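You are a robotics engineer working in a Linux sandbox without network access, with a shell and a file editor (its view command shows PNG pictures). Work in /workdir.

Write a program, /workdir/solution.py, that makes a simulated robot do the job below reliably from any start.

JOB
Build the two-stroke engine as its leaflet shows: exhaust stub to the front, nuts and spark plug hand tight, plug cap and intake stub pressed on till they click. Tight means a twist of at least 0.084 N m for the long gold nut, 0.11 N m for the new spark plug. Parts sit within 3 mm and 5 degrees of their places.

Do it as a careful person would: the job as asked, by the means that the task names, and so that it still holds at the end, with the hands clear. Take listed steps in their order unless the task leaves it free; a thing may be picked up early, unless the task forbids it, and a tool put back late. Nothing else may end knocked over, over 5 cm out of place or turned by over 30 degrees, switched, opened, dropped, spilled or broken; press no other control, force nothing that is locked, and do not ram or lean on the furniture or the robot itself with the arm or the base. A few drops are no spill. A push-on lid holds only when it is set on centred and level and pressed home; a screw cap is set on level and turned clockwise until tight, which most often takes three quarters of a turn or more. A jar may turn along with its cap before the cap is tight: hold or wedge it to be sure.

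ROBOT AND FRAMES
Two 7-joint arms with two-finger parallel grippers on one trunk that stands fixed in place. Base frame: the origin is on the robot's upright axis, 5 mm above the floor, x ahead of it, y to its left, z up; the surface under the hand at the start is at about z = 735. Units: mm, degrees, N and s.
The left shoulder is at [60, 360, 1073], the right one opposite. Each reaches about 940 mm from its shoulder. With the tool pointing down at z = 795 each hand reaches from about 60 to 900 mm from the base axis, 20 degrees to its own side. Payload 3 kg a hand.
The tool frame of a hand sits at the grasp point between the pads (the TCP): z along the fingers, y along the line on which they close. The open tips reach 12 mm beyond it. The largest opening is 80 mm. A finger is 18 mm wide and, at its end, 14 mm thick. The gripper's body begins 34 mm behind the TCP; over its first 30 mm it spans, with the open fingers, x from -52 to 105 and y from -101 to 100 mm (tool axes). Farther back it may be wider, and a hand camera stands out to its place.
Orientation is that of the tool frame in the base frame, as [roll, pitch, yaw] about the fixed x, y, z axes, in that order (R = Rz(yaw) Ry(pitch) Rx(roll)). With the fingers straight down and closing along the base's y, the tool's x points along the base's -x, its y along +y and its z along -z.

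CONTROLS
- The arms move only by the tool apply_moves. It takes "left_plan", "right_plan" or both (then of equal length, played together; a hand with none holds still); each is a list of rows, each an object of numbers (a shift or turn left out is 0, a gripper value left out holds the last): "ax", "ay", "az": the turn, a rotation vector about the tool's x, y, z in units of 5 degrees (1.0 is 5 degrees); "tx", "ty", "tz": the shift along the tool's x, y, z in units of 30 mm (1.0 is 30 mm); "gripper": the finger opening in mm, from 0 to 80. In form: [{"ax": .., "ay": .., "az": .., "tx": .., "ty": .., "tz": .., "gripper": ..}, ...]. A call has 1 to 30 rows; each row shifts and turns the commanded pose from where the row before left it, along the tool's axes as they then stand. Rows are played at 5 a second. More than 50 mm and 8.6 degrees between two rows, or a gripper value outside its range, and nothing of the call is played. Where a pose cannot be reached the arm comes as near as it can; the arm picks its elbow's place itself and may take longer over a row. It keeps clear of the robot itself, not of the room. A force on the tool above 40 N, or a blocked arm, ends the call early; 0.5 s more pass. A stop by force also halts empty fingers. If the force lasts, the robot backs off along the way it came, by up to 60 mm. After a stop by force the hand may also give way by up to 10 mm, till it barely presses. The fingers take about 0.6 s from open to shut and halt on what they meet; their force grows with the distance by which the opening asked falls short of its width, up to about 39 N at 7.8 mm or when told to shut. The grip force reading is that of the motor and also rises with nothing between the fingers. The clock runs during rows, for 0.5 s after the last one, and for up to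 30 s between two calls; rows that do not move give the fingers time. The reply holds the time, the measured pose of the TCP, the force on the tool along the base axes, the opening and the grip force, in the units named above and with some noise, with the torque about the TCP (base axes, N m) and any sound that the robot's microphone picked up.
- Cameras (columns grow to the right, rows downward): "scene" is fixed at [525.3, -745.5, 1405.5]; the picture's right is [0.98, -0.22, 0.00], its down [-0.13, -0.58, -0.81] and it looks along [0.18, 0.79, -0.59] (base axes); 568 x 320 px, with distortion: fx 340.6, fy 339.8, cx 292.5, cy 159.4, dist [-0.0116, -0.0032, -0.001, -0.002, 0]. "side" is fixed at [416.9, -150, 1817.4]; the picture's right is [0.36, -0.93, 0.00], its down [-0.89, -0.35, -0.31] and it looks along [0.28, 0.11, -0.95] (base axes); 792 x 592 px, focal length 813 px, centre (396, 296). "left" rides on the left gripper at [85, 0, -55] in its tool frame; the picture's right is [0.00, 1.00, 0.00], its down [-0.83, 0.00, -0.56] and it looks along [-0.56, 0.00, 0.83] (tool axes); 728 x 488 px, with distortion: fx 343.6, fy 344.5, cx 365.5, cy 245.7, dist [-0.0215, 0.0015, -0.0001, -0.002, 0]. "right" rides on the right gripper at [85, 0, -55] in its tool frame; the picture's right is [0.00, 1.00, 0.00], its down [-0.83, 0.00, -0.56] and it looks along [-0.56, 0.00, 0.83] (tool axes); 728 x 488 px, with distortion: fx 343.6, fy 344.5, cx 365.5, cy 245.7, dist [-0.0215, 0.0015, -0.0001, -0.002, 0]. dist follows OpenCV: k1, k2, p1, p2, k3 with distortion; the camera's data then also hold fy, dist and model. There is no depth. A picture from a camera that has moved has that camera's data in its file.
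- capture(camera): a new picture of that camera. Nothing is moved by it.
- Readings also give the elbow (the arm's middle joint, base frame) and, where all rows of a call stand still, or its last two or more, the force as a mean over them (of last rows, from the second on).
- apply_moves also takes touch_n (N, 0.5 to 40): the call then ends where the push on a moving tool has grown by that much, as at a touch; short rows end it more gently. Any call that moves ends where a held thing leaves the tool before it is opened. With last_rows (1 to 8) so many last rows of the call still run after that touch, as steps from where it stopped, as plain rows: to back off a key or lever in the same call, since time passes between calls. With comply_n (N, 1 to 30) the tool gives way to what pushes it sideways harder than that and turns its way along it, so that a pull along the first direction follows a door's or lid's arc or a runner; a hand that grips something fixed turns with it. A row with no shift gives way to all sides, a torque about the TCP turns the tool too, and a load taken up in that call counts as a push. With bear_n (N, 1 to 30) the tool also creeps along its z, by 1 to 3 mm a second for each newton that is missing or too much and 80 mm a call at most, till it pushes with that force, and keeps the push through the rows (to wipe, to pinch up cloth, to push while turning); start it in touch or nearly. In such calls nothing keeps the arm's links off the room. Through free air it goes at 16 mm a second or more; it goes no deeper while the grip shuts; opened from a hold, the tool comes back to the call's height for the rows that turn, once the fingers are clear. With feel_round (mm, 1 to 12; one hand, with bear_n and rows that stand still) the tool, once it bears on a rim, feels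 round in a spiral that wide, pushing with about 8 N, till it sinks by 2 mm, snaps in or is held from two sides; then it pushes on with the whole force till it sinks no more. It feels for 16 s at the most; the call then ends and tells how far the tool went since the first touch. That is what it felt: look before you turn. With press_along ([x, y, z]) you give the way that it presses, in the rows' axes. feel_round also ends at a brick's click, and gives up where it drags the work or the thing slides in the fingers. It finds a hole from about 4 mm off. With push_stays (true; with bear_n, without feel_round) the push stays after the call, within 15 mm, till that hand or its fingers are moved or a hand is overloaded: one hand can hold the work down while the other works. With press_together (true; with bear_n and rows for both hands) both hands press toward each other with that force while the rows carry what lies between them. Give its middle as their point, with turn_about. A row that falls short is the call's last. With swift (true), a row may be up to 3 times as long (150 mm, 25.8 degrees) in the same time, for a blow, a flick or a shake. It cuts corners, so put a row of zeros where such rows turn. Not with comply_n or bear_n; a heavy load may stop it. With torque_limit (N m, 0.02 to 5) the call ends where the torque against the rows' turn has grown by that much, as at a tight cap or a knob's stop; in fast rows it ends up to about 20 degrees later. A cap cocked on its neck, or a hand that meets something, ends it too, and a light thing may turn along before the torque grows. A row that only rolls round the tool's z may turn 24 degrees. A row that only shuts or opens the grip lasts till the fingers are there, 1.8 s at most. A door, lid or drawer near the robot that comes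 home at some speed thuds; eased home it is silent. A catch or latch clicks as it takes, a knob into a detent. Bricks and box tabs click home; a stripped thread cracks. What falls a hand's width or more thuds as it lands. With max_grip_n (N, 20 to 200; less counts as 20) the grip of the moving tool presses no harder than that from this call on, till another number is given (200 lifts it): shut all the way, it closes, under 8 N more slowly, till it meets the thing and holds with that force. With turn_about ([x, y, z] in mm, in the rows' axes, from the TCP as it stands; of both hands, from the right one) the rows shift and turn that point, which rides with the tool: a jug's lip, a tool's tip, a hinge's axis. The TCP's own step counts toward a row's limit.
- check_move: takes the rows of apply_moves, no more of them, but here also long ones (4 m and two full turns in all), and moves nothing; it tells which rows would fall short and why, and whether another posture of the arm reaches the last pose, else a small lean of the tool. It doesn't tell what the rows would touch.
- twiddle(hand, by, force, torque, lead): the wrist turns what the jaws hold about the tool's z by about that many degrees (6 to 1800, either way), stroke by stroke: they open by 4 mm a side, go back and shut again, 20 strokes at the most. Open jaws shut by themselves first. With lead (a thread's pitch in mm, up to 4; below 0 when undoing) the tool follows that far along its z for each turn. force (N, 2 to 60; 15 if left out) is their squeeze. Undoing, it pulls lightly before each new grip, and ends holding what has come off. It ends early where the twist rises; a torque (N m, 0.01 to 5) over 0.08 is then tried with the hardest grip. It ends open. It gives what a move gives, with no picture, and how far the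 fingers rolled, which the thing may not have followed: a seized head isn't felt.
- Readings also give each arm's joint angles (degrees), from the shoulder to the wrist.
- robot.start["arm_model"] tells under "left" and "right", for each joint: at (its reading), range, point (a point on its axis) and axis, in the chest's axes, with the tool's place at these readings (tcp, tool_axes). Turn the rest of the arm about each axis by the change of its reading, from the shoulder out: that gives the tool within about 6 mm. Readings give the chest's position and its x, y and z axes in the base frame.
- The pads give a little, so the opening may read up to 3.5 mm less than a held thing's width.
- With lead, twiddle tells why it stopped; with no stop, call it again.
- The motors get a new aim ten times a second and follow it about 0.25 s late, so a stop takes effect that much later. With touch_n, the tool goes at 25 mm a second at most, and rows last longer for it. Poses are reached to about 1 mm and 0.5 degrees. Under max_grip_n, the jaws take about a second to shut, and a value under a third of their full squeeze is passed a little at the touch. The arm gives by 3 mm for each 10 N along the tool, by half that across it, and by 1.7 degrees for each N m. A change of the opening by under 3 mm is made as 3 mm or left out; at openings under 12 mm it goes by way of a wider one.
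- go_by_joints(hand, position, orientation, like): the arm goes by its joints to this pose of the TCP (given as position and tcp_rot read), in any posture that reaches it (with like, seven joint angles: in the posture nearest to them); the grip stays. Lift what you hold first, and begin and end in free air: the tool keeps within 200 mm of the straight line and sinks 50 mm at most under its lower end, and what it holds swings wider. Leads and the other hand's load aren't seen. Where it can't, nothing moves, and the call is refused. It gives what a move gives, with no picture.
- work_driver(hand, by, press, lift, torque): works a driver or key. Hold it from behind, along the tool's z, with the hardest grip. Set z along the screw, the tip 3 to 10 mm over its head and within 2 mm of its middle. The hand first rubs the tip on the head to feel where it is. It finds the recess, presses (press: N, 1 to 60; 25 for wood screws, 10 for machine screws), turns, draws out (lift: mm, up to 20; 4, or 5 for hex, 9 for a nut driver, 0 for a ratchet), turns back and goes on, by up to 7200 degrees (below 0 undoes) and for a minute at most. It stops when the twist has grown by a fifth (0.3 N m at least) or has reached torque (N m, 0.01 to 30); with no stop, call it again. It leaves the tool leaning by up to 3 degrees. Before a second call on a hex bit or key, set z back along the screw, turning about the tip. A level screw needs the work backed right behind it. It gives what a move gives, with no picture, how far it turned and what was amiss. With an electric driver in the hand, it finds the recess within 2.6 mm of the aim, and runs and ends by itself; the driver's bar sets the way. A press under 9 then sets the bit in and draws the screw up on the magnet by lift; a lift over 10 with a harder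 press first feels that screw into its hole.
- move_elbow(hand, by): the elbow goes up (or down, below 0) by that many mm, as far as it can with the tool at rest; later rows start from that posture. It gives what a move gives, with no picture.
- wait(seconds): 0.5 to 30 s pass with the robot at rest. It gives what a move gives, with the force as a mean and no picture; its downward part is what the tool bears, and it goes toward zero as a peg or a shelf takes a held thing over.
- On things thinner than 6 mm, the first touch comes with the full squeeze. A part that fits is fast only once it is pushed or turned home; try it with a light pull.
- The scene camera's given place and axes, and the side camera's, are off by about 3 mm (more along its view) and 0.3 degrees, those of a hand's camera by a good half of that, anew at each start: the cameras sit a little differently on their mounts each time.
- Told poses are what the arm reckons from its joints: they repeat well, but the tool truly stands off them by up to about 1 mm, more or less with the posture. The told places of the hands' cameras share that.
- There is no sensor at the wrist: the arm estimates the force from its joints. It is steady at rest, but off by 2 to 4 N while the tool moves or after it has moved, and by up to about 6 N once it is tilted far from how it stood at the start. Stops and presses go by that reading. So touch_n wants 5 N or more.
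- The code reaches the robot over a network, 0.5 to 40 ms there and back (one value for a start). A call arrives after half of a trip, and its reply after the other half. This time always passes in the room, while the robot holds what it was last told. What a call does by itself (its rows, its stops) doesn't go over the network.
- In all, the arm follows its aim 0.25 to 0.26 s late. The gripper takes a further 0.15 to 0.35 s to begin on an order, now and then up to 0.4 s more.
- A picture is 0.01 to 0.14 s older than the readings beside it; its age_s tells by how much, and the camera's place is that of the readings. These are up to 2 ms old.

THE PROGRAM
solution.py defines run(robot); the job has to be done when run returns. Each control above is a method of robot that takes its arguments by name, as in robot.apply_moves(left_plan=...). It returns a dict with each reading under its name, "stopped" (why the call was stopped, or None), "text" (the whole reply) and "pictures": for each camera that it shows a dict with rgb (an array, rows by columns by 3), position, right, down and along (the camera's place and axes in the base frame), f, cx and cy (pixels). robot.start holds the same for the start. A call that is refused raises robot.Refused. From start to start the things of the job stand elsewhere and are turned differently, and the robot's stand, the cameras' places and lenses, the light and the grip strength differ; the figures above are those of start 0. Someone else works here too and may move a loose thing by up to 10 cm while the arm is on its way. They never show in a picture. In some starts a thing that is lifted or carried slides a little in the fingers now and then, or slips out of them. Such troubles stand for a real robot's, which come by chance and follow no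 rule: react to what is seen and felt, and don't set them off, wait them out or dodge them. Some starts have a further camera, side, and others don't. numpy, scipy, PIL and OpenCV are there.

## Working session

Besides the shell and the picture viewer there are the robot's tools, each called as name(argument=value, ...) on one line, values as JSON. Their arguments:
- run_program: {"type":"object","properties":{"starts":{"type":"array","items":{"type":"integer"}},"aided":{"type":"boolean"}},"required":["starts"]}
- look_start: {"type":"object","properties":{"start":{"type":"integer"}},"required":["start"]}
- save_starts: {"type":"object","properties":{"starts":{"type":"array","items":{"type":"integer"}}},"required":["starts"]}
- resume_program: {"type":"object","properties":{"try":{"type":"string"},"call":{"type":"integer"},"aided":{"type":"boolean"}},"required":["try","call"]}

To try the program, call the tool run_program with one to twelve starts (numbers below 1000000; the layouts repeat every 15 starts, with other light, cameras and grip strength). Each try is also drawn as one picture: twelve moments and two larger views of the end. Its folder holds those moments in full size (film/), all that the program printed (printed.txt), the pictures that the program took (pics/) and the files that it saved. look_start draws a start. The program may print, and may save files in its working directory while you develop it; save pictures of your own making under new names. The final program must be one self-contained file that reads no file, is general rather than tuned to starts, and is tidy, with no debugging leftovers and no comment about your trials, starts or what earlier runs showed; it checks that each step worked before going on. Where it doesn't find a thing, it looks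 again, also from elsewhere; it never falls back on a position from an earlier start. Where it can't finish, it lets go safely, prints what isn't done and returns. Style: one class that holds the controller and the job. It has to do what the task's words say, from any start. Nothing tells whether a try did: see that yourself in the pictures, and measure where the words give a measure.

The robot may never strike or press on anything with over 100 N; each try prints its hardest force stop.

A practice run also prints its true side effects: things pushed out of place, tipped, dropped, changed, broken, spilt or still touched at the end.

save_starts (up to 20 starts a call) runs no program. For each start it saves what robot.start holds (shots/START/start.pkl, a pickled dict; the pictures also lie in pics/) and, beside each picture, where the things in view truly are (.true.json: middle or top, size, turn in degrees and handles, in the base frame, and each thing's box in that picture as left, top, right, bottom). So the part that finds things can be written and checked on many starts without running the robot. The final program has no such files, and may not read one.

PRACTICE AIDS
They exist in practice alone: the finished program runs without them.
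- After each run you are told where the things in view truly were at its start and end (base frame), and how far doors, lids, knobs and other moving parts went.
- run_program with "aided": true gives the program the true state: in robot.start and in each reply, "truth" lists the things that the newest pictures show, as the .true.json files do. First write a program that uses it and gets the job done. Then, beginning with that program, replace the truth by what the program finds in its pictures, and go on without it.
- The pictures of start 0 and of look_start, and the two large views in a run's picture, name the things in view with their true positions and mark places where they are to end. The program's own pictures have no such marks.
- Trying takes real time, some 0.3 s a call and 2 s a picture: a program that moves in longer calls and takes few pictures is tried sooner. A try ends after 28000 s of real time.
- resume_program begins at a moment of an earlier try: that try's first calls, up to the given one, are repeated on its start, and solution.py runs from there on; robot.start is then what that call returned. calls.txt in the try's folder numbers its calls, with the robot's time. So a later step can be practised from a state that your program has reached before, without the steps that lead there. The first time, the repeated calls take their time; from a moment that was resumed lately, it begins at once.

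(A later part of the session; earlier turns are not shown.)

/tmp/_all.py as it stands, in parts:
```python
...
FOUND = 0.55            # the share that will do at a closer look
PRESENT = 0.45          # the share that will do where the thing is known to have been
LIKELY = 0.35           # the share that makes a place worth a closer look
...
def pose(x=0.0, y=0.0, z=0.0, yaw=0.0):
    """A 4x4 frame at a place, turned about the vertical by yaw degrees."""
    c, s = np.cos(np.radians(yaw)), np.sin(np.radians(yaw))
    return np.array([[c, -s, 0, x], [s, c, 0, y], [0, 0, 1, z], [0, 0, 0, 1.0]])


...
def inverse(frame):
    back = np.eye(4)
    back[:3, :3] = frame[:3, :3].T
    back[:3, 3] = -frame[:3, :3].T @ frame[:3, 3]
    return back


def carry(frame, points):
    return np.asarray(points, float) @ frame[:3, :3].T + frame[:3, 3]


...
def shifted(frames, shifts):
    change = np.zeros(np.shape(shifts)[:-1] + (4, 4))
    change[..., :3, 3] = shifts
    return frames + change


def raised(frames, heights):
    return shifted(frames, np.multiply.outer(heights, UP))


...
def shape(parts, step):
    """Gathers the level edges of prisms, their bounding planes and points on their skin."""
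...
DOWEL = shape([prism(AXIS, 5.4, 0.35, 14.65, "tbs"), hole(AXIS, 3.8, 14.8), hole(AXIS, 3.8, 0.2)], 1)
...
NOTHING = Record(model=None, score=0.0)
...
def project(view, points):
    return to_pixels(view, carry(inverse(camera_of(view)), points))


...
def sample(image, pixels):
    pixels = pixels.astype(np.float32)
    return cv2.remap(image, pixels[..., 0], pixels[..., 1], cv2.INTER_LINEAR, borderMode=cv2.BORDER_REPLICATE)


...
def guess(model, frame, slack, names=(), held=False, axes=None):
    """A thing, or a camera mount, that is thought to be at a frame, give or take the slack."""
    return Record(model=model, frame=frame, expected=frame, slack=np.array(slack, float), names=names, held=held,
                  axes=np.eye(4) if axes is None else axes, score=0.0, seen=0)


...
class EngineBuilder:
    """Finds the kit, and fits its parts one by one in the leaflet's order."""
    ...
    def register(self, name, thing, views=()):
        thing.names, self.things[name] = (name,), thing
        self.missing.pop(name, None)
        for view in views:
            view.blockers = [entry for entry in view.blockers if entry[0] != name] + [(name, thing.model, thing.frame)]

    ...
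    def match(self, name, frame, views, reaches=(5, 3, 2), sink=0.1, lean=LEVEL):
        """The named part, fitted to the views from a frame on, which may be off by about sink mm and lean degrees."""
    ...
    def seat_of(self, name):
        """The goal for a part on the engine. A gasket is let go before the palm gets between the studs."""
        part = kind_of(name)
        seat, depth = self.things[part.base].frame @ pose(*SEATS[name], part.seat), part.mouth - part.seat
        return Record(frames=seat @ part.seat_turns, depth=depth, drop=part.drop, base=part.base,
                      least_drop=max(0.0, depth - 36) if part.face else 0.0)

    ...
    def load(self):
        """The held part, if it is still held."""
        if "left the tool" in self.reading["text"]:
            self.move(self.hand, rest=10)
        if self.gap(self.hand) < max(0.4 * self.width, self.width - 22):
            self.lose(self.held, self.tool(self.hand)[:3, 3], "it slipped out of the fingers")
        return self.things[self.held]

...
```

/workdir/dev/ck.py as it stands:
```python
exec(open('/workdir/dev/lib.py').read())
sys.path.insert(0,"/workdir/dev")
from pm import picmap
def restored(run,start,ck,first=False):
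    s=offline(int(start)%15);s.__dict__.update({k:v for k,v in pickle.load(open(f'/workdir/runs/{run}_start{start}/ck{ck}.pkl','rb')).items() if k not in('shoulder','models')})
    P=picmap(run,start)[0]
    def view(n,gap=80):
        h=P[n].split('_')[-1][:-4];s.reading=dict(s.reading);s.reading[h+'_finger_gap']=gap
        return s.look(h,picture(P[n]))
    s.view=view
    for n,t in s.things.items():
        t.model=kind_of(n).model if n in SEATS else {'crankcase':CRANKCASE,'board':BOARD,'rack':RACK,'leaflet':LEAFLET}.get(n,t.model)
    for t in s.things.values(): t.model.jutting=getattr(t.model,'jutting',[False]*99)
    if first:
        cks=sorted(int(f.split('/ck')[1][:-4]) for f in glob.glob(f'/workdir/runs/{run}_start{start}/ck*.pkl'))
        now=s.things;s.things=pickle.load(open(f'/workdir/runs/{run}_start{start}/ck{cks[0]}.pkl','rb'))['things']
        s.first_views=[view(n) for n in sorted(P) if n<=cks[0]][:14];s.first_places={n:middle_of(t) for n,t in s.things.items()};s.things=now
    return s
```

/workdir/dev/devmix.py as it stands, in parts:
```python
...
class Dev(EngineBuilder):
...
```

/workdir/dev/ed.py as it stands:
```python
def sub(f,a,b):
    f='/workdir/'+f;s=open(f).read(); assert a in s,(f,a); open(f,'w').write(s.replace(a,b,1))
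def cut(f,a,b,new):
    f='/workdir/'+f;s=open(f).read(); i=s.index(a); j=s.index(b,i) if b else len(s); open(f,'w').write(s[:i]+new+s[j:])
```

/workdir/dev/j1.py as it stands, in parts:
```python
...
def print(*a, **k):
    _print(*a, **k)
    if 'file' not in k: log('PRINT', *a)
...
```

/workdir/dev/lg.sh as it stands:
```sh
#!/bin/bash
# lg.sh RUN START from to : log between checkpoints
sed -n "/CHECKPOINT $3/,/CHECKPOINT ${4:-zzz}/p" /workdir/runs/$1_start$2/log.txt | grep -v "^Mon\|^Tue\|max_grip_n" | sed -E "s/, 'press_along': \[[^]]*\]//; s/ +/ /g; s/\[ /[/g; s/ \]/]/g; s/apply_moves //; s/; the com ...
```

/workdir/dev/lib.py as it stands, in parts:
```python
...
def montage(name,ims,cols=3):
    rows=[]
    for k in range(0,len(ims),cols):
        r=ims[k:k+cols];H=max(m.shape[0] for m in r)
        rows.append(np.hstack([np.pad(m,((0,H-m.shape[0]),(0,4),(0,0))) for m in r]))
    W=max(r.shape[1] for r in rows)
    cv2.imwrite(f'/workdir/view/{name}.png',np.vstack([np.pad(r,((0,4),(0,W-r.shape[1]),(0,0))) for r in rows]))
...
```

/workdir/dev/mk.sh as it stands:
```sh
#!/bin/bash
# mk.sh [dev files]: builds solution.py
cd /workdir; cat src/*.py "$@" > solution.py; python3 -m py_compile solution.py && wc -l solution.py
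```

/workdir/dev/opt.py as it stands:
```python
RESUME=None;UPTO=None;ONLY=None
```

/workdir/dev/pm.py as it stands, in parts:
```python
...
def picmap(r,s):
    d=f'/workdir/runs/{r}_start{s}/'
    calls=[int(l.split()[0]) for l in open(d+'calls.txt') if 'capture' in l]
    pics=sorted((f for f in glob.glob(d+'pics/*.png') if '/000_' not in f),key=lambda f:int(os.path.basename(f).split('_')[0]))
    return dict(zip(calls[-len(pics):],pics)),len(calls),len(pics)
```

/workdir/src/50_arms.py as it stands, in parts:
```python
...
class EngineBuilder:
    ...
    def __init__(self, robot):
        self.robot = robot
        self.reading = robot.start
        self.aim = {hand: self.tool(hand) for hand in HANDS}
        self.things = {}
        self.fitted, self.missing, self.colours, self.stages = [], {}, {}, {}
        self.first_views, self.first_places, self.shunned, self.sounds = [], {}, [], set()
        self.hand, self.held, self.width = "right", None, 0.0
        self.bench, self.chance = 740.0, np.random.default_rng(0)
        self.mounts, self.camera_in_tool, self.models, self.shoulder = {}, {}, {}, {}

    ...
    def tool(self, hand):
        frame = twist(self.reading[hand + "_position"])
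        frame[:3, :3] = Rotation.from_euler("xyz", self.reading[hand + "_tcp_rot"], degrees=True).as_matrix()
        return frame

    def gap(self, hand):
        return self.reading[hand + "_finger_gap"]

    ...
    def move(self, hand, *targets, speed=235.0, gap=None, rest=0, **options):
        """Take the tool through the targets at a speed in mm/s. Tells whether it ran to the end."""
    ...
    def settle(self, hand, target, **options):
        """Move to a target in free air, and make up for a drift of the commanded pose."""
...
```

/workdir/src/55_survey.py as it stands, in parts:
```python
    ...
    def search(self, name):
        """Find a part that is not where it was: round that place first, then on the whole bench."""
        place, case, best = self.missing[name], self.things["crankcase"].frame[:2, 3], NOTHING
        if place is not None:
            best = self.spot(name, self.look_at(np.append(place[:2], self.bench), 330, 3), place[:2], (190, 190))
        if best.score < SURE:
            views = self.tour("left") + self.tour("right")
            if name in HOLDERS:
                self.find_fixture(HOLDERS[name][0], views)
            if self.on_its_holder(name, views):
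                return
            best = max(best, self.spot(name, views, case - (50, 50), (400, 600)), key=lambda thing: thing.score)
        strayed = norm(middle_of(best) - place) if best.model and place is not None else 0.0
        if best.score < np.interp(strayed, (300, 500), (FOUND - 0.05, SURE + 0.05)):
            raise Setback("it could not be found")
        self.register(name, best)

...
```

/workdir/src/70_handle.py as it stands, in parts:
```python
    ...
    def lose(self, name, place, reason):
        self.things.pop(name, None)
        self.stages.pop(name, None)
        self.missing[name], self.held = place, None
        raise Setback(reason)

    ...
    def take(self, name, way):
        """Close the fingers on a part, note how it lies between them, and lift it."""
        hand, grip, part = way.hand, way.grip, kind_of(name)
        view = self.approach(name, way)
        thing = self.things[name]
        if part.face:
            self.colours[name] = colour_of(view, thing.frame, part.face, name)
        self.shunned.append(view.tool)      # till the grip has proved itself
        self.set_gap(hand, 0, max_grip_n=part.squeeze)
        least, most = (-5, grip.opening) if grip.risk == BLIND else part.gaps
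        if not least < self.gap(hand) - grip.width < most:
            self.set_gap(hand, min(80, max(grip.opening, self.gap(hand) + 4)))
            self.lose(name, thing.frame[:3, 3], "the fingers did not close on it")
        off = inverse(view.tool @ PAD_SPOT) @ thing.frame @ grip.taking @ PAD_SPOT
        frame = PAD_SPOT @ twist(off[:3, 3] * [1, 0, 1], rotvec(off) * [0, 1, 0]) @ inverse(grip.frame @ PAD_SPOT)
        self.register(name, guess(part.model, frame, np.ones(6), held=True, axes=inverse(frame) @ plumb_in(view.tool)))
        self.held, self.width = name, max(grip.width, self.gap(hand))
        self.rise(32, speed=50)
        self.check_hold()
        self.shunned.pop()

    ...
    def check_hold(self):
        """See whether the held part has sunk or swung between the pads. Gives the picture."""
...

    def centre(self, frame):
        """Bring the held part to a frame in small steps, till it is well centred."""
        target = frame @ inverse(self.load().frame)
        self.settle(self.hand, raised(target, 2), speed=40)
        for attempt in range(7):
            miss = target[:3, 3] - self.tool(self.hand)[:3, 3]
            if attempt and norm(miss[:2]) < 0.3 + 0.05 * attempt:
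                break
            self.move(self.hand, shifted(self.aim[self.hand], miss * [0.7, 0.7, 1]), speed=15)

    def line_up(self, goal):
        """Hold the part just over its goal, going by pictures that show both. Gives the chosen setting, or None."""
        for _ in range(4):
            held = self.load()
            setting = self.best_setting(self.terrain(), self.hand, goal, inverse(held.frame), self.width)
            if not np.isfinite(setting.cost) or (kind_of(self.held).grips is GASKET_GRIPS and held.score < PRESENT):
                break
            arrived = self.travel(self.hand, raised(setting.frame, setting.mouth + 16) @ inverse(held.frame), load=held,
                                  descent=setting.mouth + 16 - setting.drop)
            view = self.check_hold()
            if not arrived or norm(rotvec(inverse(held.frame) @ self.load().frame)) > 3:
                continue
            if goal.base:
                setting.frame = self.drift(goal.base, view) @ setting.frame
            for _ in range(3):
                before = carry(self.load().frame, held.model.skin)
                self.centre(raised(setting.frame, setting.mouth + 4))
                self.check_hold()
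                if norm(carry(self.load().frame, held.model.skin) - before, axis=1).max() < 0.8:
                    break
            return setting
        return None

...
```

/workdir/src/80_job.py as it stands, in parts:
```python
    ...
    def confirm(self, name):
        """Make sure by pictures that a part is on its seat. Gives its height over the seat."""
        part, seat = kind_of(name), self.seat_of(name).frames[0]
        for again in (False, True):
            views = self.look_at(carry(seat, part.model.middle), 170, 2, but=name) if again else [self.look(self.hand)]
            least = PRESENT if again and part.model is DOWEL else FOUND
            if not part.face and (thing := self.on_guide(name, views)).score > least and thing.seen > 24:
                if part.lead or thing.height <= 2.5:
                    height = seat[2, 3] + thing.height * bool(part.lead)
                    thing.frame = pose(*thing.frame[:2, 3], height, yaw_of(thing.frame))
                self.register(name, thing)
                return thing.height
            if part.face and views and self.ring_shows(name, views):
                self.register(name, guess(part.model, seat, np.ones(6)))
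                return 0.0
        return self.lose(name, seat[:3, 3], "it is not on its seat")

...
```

View /workdir/view/a.png

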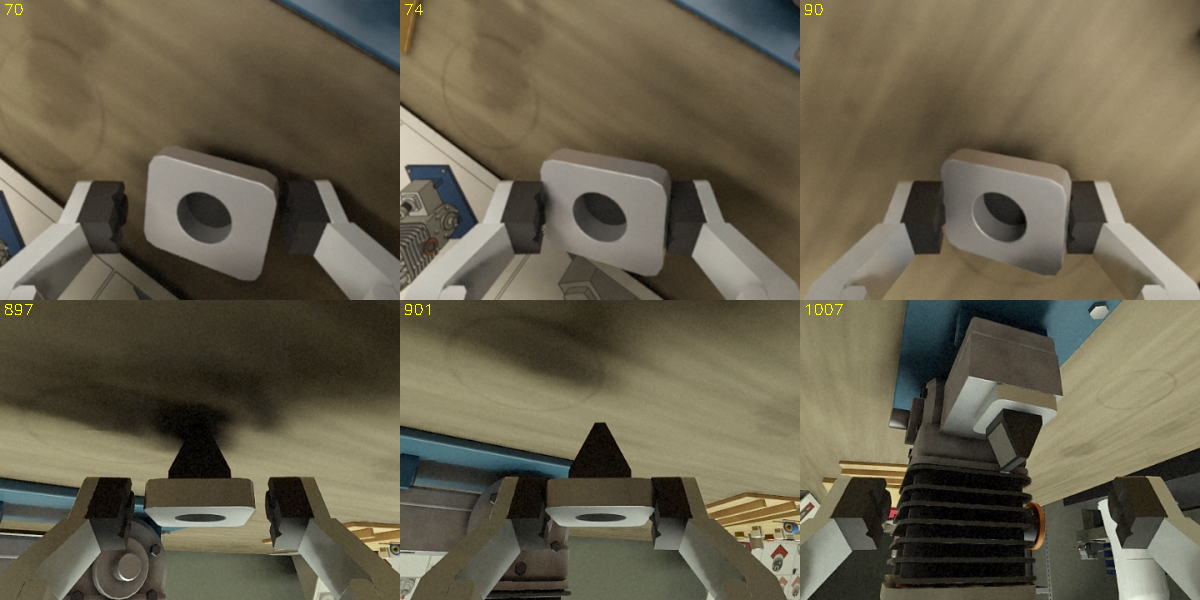

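```bash
cd /workdir && for s in 042_start240 042_start244; do echo == $s; grep -v joints runs/$s/log.txt | sed -n '/CHECKPOINT copper/,/CHECKPOINT head/p' | grep -v "hold\|TRUE" | cut -c1-150; done; grep -c "copper head gasket: it slipped" runs/0[34]*/log.txt | grep -v ":0"; cat start0/pics/000_side.true.json 2>/dev/null | head -c 1500; ls shots/0 shots/0/pics
```

```text
== 042_start240
CHECKPOINT copper call 294 clock 526.6
Mon Jan  4 22:16:53 2027
PLAN copper left c0 det0 tilt 0 grip 0 w64 yaw -160 turn 63 span 559 open 76 0s
 at [698.51 379.67 760.57] yaw -70.33 tilt 0.04 score 0.88 n 939 
  #309 apply_moves left {'max_grip_n': 20} p[697.8, 379.5, 769.8] F[-1.3, -1.7, 0.9] gap 63.1/16.8 
  #314 apply_moves left {} p[512.7, 166.9, 841.1] F[0.0, 0.8, 2.1] gap 50.2/0.1 stopped in row 15 (left hand): the held thing left the tool; the comma
 LOSE #315 copper [513.  167.  841.1] []
PRINT The copper head gasket: it slipped out of the fingers.
CHECKPOINT search call 315 clock 560.5
 spot #324 copper [555.26 135.92 744.95] yaw 152.41 tilt 0.01 score 0.90 n 939
PLAN copper left c1 det0 tilt 0 grip 0 w64 yaw 152 turn 42 span 468 open 76 0s
 at [555.05 135.32 744.81] yaw -27.62 tilt 0.03 score 0.93 n 939 
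  #335 apply_moves left {'max_grip_n': 20} p[555.2, 135.7, 756.9] F[0.5, -1.1, 5.6] gap 63.1/17.1 
 line_up ('[ -0.26  -0.15 155.54] r[-0.   0.   0.1]', 'drop 5.7')
 lower True 38.0 [-0.47 -0.38  5.09] r[-0.15 -0.21  0.25]
 ring #351 True [5.02 4.47 3.79] [4.53 3.88 3.2 ] 
CHECKPOINT head call 351 clock 606.5
== 042_start244
CHECKPOINT copper call 258 clock 470.9
Mon Jan  4 22:16:39 2027
PLAN copper left c1 det0 tilt 12 grip 12 w64 yaw 178 turn 43 span 669 open 76 0s
 at [846.72 353.91 748.71] yaw -90.62 tilt 0.05 score 0.86 n 939 
  #274 apply_moves left {'max_grip_n': 20} p[846.1, 353.9, 758.6] F[0.1, 0.5, 0.1] gap 63.0/17.0 
  #279 apply_moves left {} p[728.6, 285.8, 828.1] F[0.1, -0.9, -1.4] gap 51.3/0.1 stopped in row 8 (left hand): the held thing left the tool; the comm
 LOSE #280 copper [728.8 285.4 828. ] []
PRINT The copper head gasket: it slipped out of the fingers.
CHECKPOINT search call 280 clock 502.4
 spot #295 copper [767.86 304.57 746.83] yaw 177.54 tilt 6.30 score 0.96 n 626
PLAN copper left c0 det0 tilt 6 grip 0 w64 yaw 87 turn -35 span 635 open 76 0s
 at [767.94 304.72 746.39] yaw 177.51 tilt 6.17 score 0.88 n 939 
  #303 apply_moves left {'max_grip_n': 20} p[767.2, 304.1, 756.0] F[1.0, -0.7, 0.2] gap 63.0/17.2 
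  #308 apply_moves left {} p[668.2, 270.9, 828.4] F[-0.1, 0.3, -0.9] gap 45.3/0.1 stopped in row 7 (left hand): the held thing left the tool; the comm
 LOSE #309 copper [668.6 270.9 828.6] []
PRINT The copper head gasket: it slipped out of the fingers.
CHECKPOINT search call 309 clock 573.5
 spot #324 copper [685.69 302.2  737.91] yaw 160.73 tilt 5.06 score 0.98 n 626
PLAN copper left c7 det0 tilt 5 grip 0 w64 yaw 71 turn -50 span 544 open 76 0s
 at [685.15 302.6  737.95] yaw 160.82 tilt 5.12 score 0.89 n 931 
  #334 apply_moves left {'max_grip_n': 20} p[683.6, 302.0, 747.4] F[0.3, 1.3, 3.0] gap 63.0/17.6 
 line_up ('[ -0.17   0.24 154.6 ] r[0.   0.   0.05]', 'drop 5.7')
 lower True 38.0 [-0.55  0.4   6.05] r[0.28 0.13 0.13]
 ring #353 True [4.93 4.28 3.61] [4.79 4.07 3.38] 
CHECKPOINT head call 353 clock 660.6
runs/030_start13/log.txt:1
runs/031_start0/log.txt:1
runs/031_start16/log.txt:1
runs/033_start1/log.txt:2
runs/033_start4/log.txt:4
runs/033_start5/log.txt:1
runs/034_start203/log.txt:1
runs/035_start207/log.txt:1
runs/039_start226/log.txt:2
runs/042_start240/log.txt:1
runs/042_start244/log.txt:2
shots/0:
pics
start.pkl

shots/0/pics:
000_left.json
000_left.png
000_left.true.json
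000_right.json
000_right.png
000_right.true.json
000_scene.json
000_scene.png
000_scene.true.json
000_side.json
000_side.png
000_side.true.json
```

```bash
cd /workdir && export OMP_NUM_THREADS=1 && python - <<'E'
import json
for t in json.load(open('shots/0/pics/000_side.true.json')) if isinstance(json.load(open('shots/0/pics/000_side.true.json')),list) else json.load(open('shots/0/pics/000_side.true.json'))['things']:
    if 'gasket' in t['name'] or 'head' in t['name']: print(t)
E
cat > /tmp/a.py <<'E'
exec(open('/workdir/dev/f0.py').read())
s=restored('042','240',315);P=sorted(picmap('042','240')[0]);ims=[]
for c in [c for c in P if 315<c<335][1:5]:
    v=s.view(c,76);t=s.match('copper',pose(555.05,135.32,744.81,-27.62),[v])
    g=np.dstack(np.meshgrid(np.arange(-45,45,.2),np.arange(-45,45,.2)));pts=carry(t.frame,np.dstack([g,np.full(g.shape[:2],2.)]))
    ims.append(sample(v.rgb,project(v,pts))[...,::-1].copy())
montage('a',ims,2)
E
python /tmp/a.py
```

```text
{'name': 'green base gasket', 'centre': [594.0, 343.0, 752.0], 'size': [78.0, 78.0, 2.0], 'yaw': -70.0, 'tilt': 0, 'foot_top_z': [751.0, 753.0]}
{'name': 'copper head gasket', 'centre': [698.0, 380.0, 752.0], 'size': [78.0, 78.0, 2.0], 'yaw': -70.0, 'tilt': 0, 'foot_top_z': [751.0, 753.0], 'box': [111, 193, 148, 228]}
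{'name': 'small finned head', 'centre': [654.0, 212.0, 748.0], 'size': [90.0, 86.0, 26.0], 'yaw': -102.0, 'tilt': 0, 'foot_top_z': [735.0, 761.0], 'box': [175, 251, 255, 315]}
```

View /workdir/view/a.png

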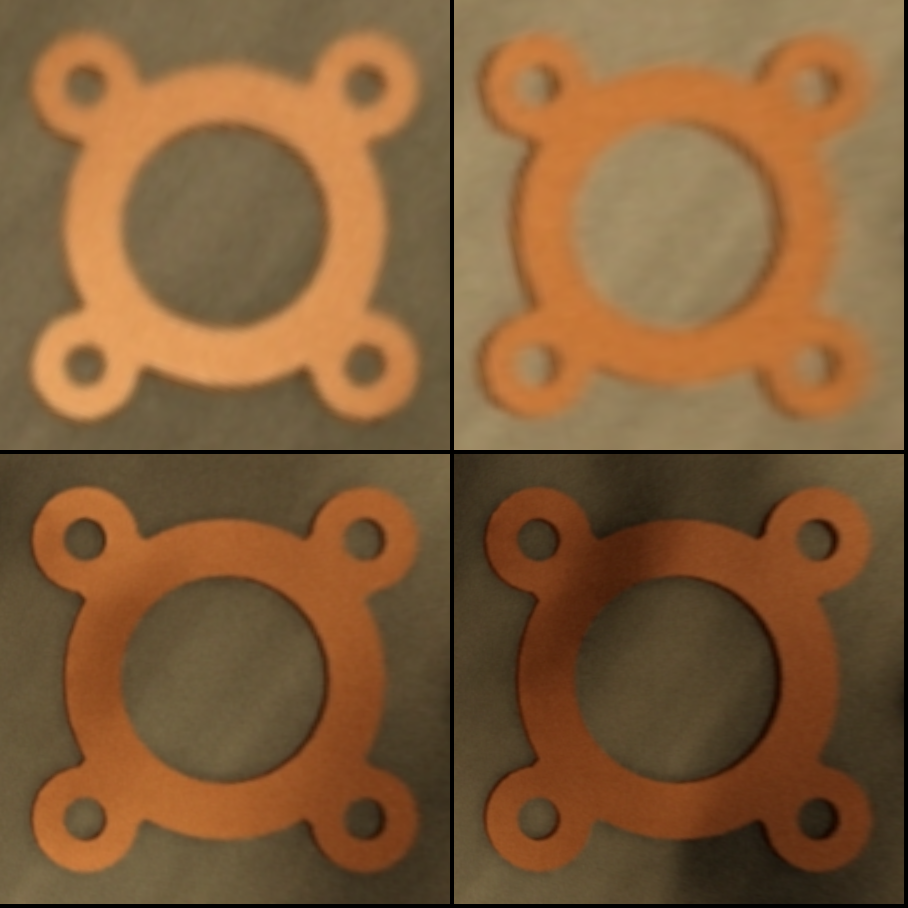

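```bash
cd /workdir && export OMP_NUM_THREADS=1 && python - <<'E'
exec(open('dev/ed.py').read())
f='src/80_job.py'
sub(f,"""        for again in (False, True):
""","""        felt = part.pressed or part.model is DOWEL      # a click or the fingers bear these out as well
        for again in (False, True):
""")
sub(f,"least = PRESENT if again and part.model is DOWEL else FOUND","least = LIKELY if again and felt else FOUND")
f='src/70_handle.py'
sub(f,"""        thing = self.things[name]
        if part.face:
""","""        thing = self.things[name]
        if thing.score < PRESENT and name != self.sought:
            self.lose(name, thing.frame[:3, 3], "it did not lie as it was thought to")
        if part.face:
""")
sub(f,"self.held, self.width = name, max(grip.width, self.gap(hand))","self.held, self.width, self.sought = name, max(grip.width, self.gap(hand)), None")
cut(f,'    def centre(self','    def line_up','''    def centre(self, frame):
        """Bring the held part to a frame in small steps, till it is well centred. Tells whether nothing stopped it."""
        target = frame @ inverse(self.load().frame)
        self.settle(self.hand, raised(target, 2), speed=40)
        for attempt in range(7):
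            miss = target[:3, 3] - self.tool(self.hand)[:3, 3]
            if self.reading["stopped"] or (attempt and norm(miss[:2]) < 0.3 + 0.05 * attempt):
                break
            self.move(self.hand, shifted(self.aim[self.hand], miss * [0.7, 0.7, 1]), speed=15)
        return not self.reading["stopped"]

''')
sub(f,"""                self.centre(raised(setting.frame, setting.mouth + 4))
                self.check_hold()
""","""                free = self.centre(raised(setting.frame, setting.mouth + 4))
                self.check_hold()
                if not free:
                    return None
""")
sub('src/55_survey.py',"""        place, case, best = self.missing[name], self.things["crankcase"].frame[:2, 3], NOTHING
""","""        place, case, best = self.missing[name], self.things["crankcase"].frame[:2, 3], NOTHING
        self.sought = name
""")
sub('src/50_arms.py','self.hand, self.held, self.width = "right", None, 0.0','self.hand, self.held, self.width, self.sought = "right", None, 0.0, None')
E
grep -n "passed its limit" runs/03[2479]*/log.txt runs/04[12]*/log.txt | grep -v start243 | cut -c1-170 | head -30
```

```text
runs/032_start106/log.txt:103:  #287 apply_moves right {'bear_n': 9, 'press_along': [-0.006981260297961552, 0.008726322838859516, 0.9999375546974741], 'feel_round': 3} p[
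runs/037_start215/log.txt:34:  #116 apply_moves left {'max_grip_n': 200} p[819.7, 153.2, 768.6] F[-1.0, 0.2, 2.5] gap 9.7/31.5 stopped in row 1 (left hand): the force on 
runs/039_start223/log.txt:92:  #266 apply_moves left {'bear_n': 9, 'press_along': [0.4035452963523901, 0.0015969050619512037, 0.9149582742869122], 'feel_round': 3} p[660.
runs/042_start244/log.txt:380:  #917 apply_moves right {'bear_n': 30, 'press_along': [0.408330460381385, 0.0031863859126230465, 0.9128286159348546]} p[650.8, -29.1, 839.9
```

```bash
cd /workdir && grep CHECKPOINT runs/042_start238/log.txt | head -3; cat > dev/t9.py <<'E'
_place = EngineBuilder.place
def fake(s, n):
    if not getattr(s, 'faked', 0):
        s.faked = 1; s.register(n, guess(DOWEL, s.seat_of(n).frames[0], np.ones(6))); return
    _place(s, n)
Dev.place = fake
E
ck=$(grep "CHECKPOINT dowel 1" runs/042_start238/log.txt | awk '{print $5}'); echo $ck; echo "RESUME='/workdir/runs/042_start238/ck$ck.pkl';UPTO=1;ONLY=None" > dev/opt.py && dev/mk.sh dev/devmix.py dev/opt.py dev/j1.py dev/t9.py
```

```text
CHECKPOINT survey call 55 clock 107.2
CHECKPOINT dowel 1 call 55 clock 107.2
CHECKPOINT dowel 2 call 108 clock 210.9
55
2138 solution.py
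```

resume_program(try="042_start238", call=55)

```text
start 238: the program ran to its end; ended at 286 s after 98 calls; force stops 0; side effects: none; picture: runs/043_start238/film.png
truly, at the start (base frame, mm): green base gasket middle [811.0, 339.0, 758.0], turned -107.0 degrees; copper head gasket middle [916.0, 306.0, 758.0], turned -107.0 degrees; finned cylinder barrel middle [513.0, 217.0, 772.0], turned -71.0 degrees; small finned head middle [701.0, 199.0, 754.0], turned 124.0 degrees; hollow dowel middle [490.0, -173.0, 749.0], turned 31.0 degrees; hollow dowel middle [750.0, -409.0, 749.0], turned 25.0 degrees; thick black washer middle [636.0, -174.0, 766.0], turned -100.0 degrees; thick black washer middle [627.0, -223.0, 766.0], turned -100.0 degrees; thick black washer middle [618.0, -272.0, 766.0], turned -100.0 degrees; thick black washer middle [609.0, -322.0, 766.0], turned -100.0 degrees; reed valve middle [840.0, -346.0, 758.0], turned 108.0 degrees; long gold nut middle [585.0, -164.0, 764.0], turned -100.0 degrees; long gold nut middle [576.0, -214.0, 764.0], turned -100.0 degrees; long gold nut middle [567.0, -263.0, 764.0], turned -100.0 degrees; long gold nut middle [558.0, -312.0, 764.0], turned -100.0 degrees; new spark plug middle [677.0, -283.0, 781.0], turned -100.0 degrees
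truly, at the end (base frame, mm): green base gasket middle [811.0, 339.0, 758.0], turned -107.0 degrees; copper head gasket middle [916.0, 306.0, 758.0], turned -107.0 degrees; finned cylinder barrel middle [513.0, 217.0, 772.0], turned -71.0 degrees; small finned head middle [701.0, 199.0, 754.0], turned 124.0 degrees; hollow dowel middle [685.0, -6.0, 836.0], turned 48.0 degrees; hollow dowel middle [750.0, -409.0, 749.0], turned 25.0 degrees; thick black washer middle [636.0, -174.0, 766.0], turned -100.0 degrees; thick black washer middle [627.0, -223.0, 766.0], turned -100.0 degrees; thick black washer middle [618.0, -272.0, 766.0], turned -100.0 degrees; thick black washer middle [609.0, -322.0, 766.0], turned -100.0 degrees; reed valve middle [840.0, -346.0, 758.0], turned 108.0 degrees; long gold nut middle [585.0, -164.0, 764.0], turned -100.0 degrees; long gold nut middle [576.0, -214.0, 764.0], turned -100.0 degrees; long gold nut middle [567.0, -263.0, 764.0], turned -100.0 degrees; long gold nut middle [558.0, -312.0, 764.0], turned -100.0 degrees; new spark plug middle [677.0, -283.0, 781.0], turned -100.0 degrees
fitted 1
```

```bash
cd /workdir && grep -v "joints\|hold" runs/043_start238/log.txt | cut -c1-170; echo "RESUME='/workdir/runs/042_start240/ck888.pkl';UPTO=None;ONLY=None" > dev/opt.py && dev/mk.sh dev/devmix.py dev/opt.py dev/j1.py
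```

```text
CHECKPOINT dowel 1 call 55 clock 107.2
Tue Jan  5 00:40:04 2027
 at [684.19  -5.88 829.11] yaw -85.27 tilt 0.00 score 0.00 n 0 turn err -3.2
  #67 apply_moves right {'max_grip_n': 200} p[684.7, -10.6, 849.8] F[-0.9, 2.2, 0.4] gap 6.2/36.0 
 worked []
CHECKPOINT search call 71 clock 128.2
 spot #89 dowel 1 [ 489.83 -173.03  743.43] yaw -29.22 tilt 0.69 score 1.00 n 181
 TRUE []
CHECKPOINT dowel 1 call 89 clock 171.0
Tue Jan  5 00:41:22 2027
PLAN dowel 1 left c0 det0 tilt 1 grip 0 w10.5 yaw 121 turn 37 span 609 open 20 0s
 at [ 490.67 -173.25  741.97] yaw -59.23 tilt 0.51 score 0.85 n 312 
  #105 apply_moves left {'max_grip_n': 200} p[490.8, -173.4, 757.5] F[0.0, 0.4, 0.1] gap 9.9/35.2 
 line_up ('[28.39 28.42 87.19] r[ 0.   -0.   60.13]', 'drop 60.8')
 lower True 101.0 [-0.23 -0.49 60.12] r[-0.5  -0.07  0.15]
 guide #123 h 3.7 [28.46 27.49 91.15] r[ 0.22 -0.    0.  ] 0.52/67
 guide #131 h 1.4 [27.78 28.14 88.95] r[-0.53 -0.22 -0.  ] 0.57/96
 at [684.19  -5.88 829.11] yaw -85.27 tilt 0.00 score 0.57 n 96 turn err -4.9
  #145 apply_moves right {'max_grip_n': 200} p[685.1, -11.1, 849.8] F[-3.1, -0.2, 0.5] gap 9.6/35.0 
  #147 apply_moves right {'bear_n': 12, 'press_along': [-0.8821268660176678, 0.0016441382897656176, 0.4710090116538447]} p[685.3, -11.2, 848.6] F[-6.3, -1.9, 13.2] gap 9.
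 worked []
PRINT fitted 1
2132 solution.py
```

resume_program(try="042_start240", call=888)

```text
start 240: the program ran to its end; ended at 2390 s after 90 calls; force stops 0; side effects: none; picture: runs/044_start240/film.png
truly, at the start (base frame, mm): green base gasket middle [594.0, 342.0, 761.0], turned -70.0 degrees; copper head gasket middle [698.0, 379.0, 761.0], turned -70.0 degrees; finned cylinder barrel middle [515.0, 138.0, 775.0], turned 10.0 degrees; small finned head middle [654.0, 212.0, 757.0], turned -103.0 degrees; hollow dowel middle [782.0, 155.0, 752.0], turned 56.0 degrees; hollow dowel middle [763.0, -51.0, 752.0], turned 81.0 degrees; thick black washer middle [719.0, -180.0, 769.0], turned -78.0 degrees; thick black washer middle [730.0, -229.0, 769.0], turned -78.0 degrees; thick black washer middle [740.0, -278.0, 769.0], turned -78.0 degrees; thick black washer middle [750.0, -327.0, 769.0], turned -78.0 degrees; reed valve middle [804.0, 36.0, 761.0], turned -60.0 degrees; long gold nut middle [668.0, -191.0, 767.0], turned -78.0 degrees; long gold nut middle [679.0, -240.0, 767.0], turned -78.0 degrees; long gold nut middle [689.0, -289.0, 767.0], turned -78.0 degrees; long gold nut middle [700.0, -338.0, 767.0], turned -78.0 degrees; new spark plug middle [799.0, -266.0, 784.0], turned -78.0 degrees
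truly, at the end (base frame, mm): green base gasket middle [671.0, 43.0, 837.0], turned -81.0 degrees; copper head gasket middle [671.0, 42.0, 901.0], turned -171.0 degrees; finned cylinder barrel middle [662.0, 40.0, 869.0], turned -81.0 degrees; small finned head middle [672.0, 42.0, 914.0], turned -81.0 degrees; hollow dowel middle [703.0, 19.0, 839.0], turned 74.0 degrees; hollow dowel middle [640.0, 66.0, 840.0], turned -148.0 degrees; thick black washer middle [695.0, 74.0, 929.0], turned -178.0 degrees; thick black washer middle [648.0, 10.0, 929.0], turned -74.0 degrees; thick black washer middle [703.0, 19.0, 929.0], turned -51.0 degrees; thick black washer middle [640.0, 65.0, 929.0], turned -52.0 degrees; reed valve middle [685.0, -39.0, 807.0], turned -81.0 degrees; long gold nut middle [695.0, 74.0, 939.0], turned -121.0 degrees; long gold nut middle [648.0, 10.0, 939.0], turned -62.0 degrees; long gold nut middle [704.0, 19.0, 939.0], turned -70.0 degrees; long gold nut middle [639.0, 66.0, 939.0], turned -81.0 degrees; new spark plug middle [672.0, 42.0, 948.0], turned -48.0 degrees
The reed valve: it did not lie as it was thought to.
fitted 18
```

```bash
cd /workdir && W=170 dev/lg.sh 044 240 0 | head -90
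```

```text
(no output)
```

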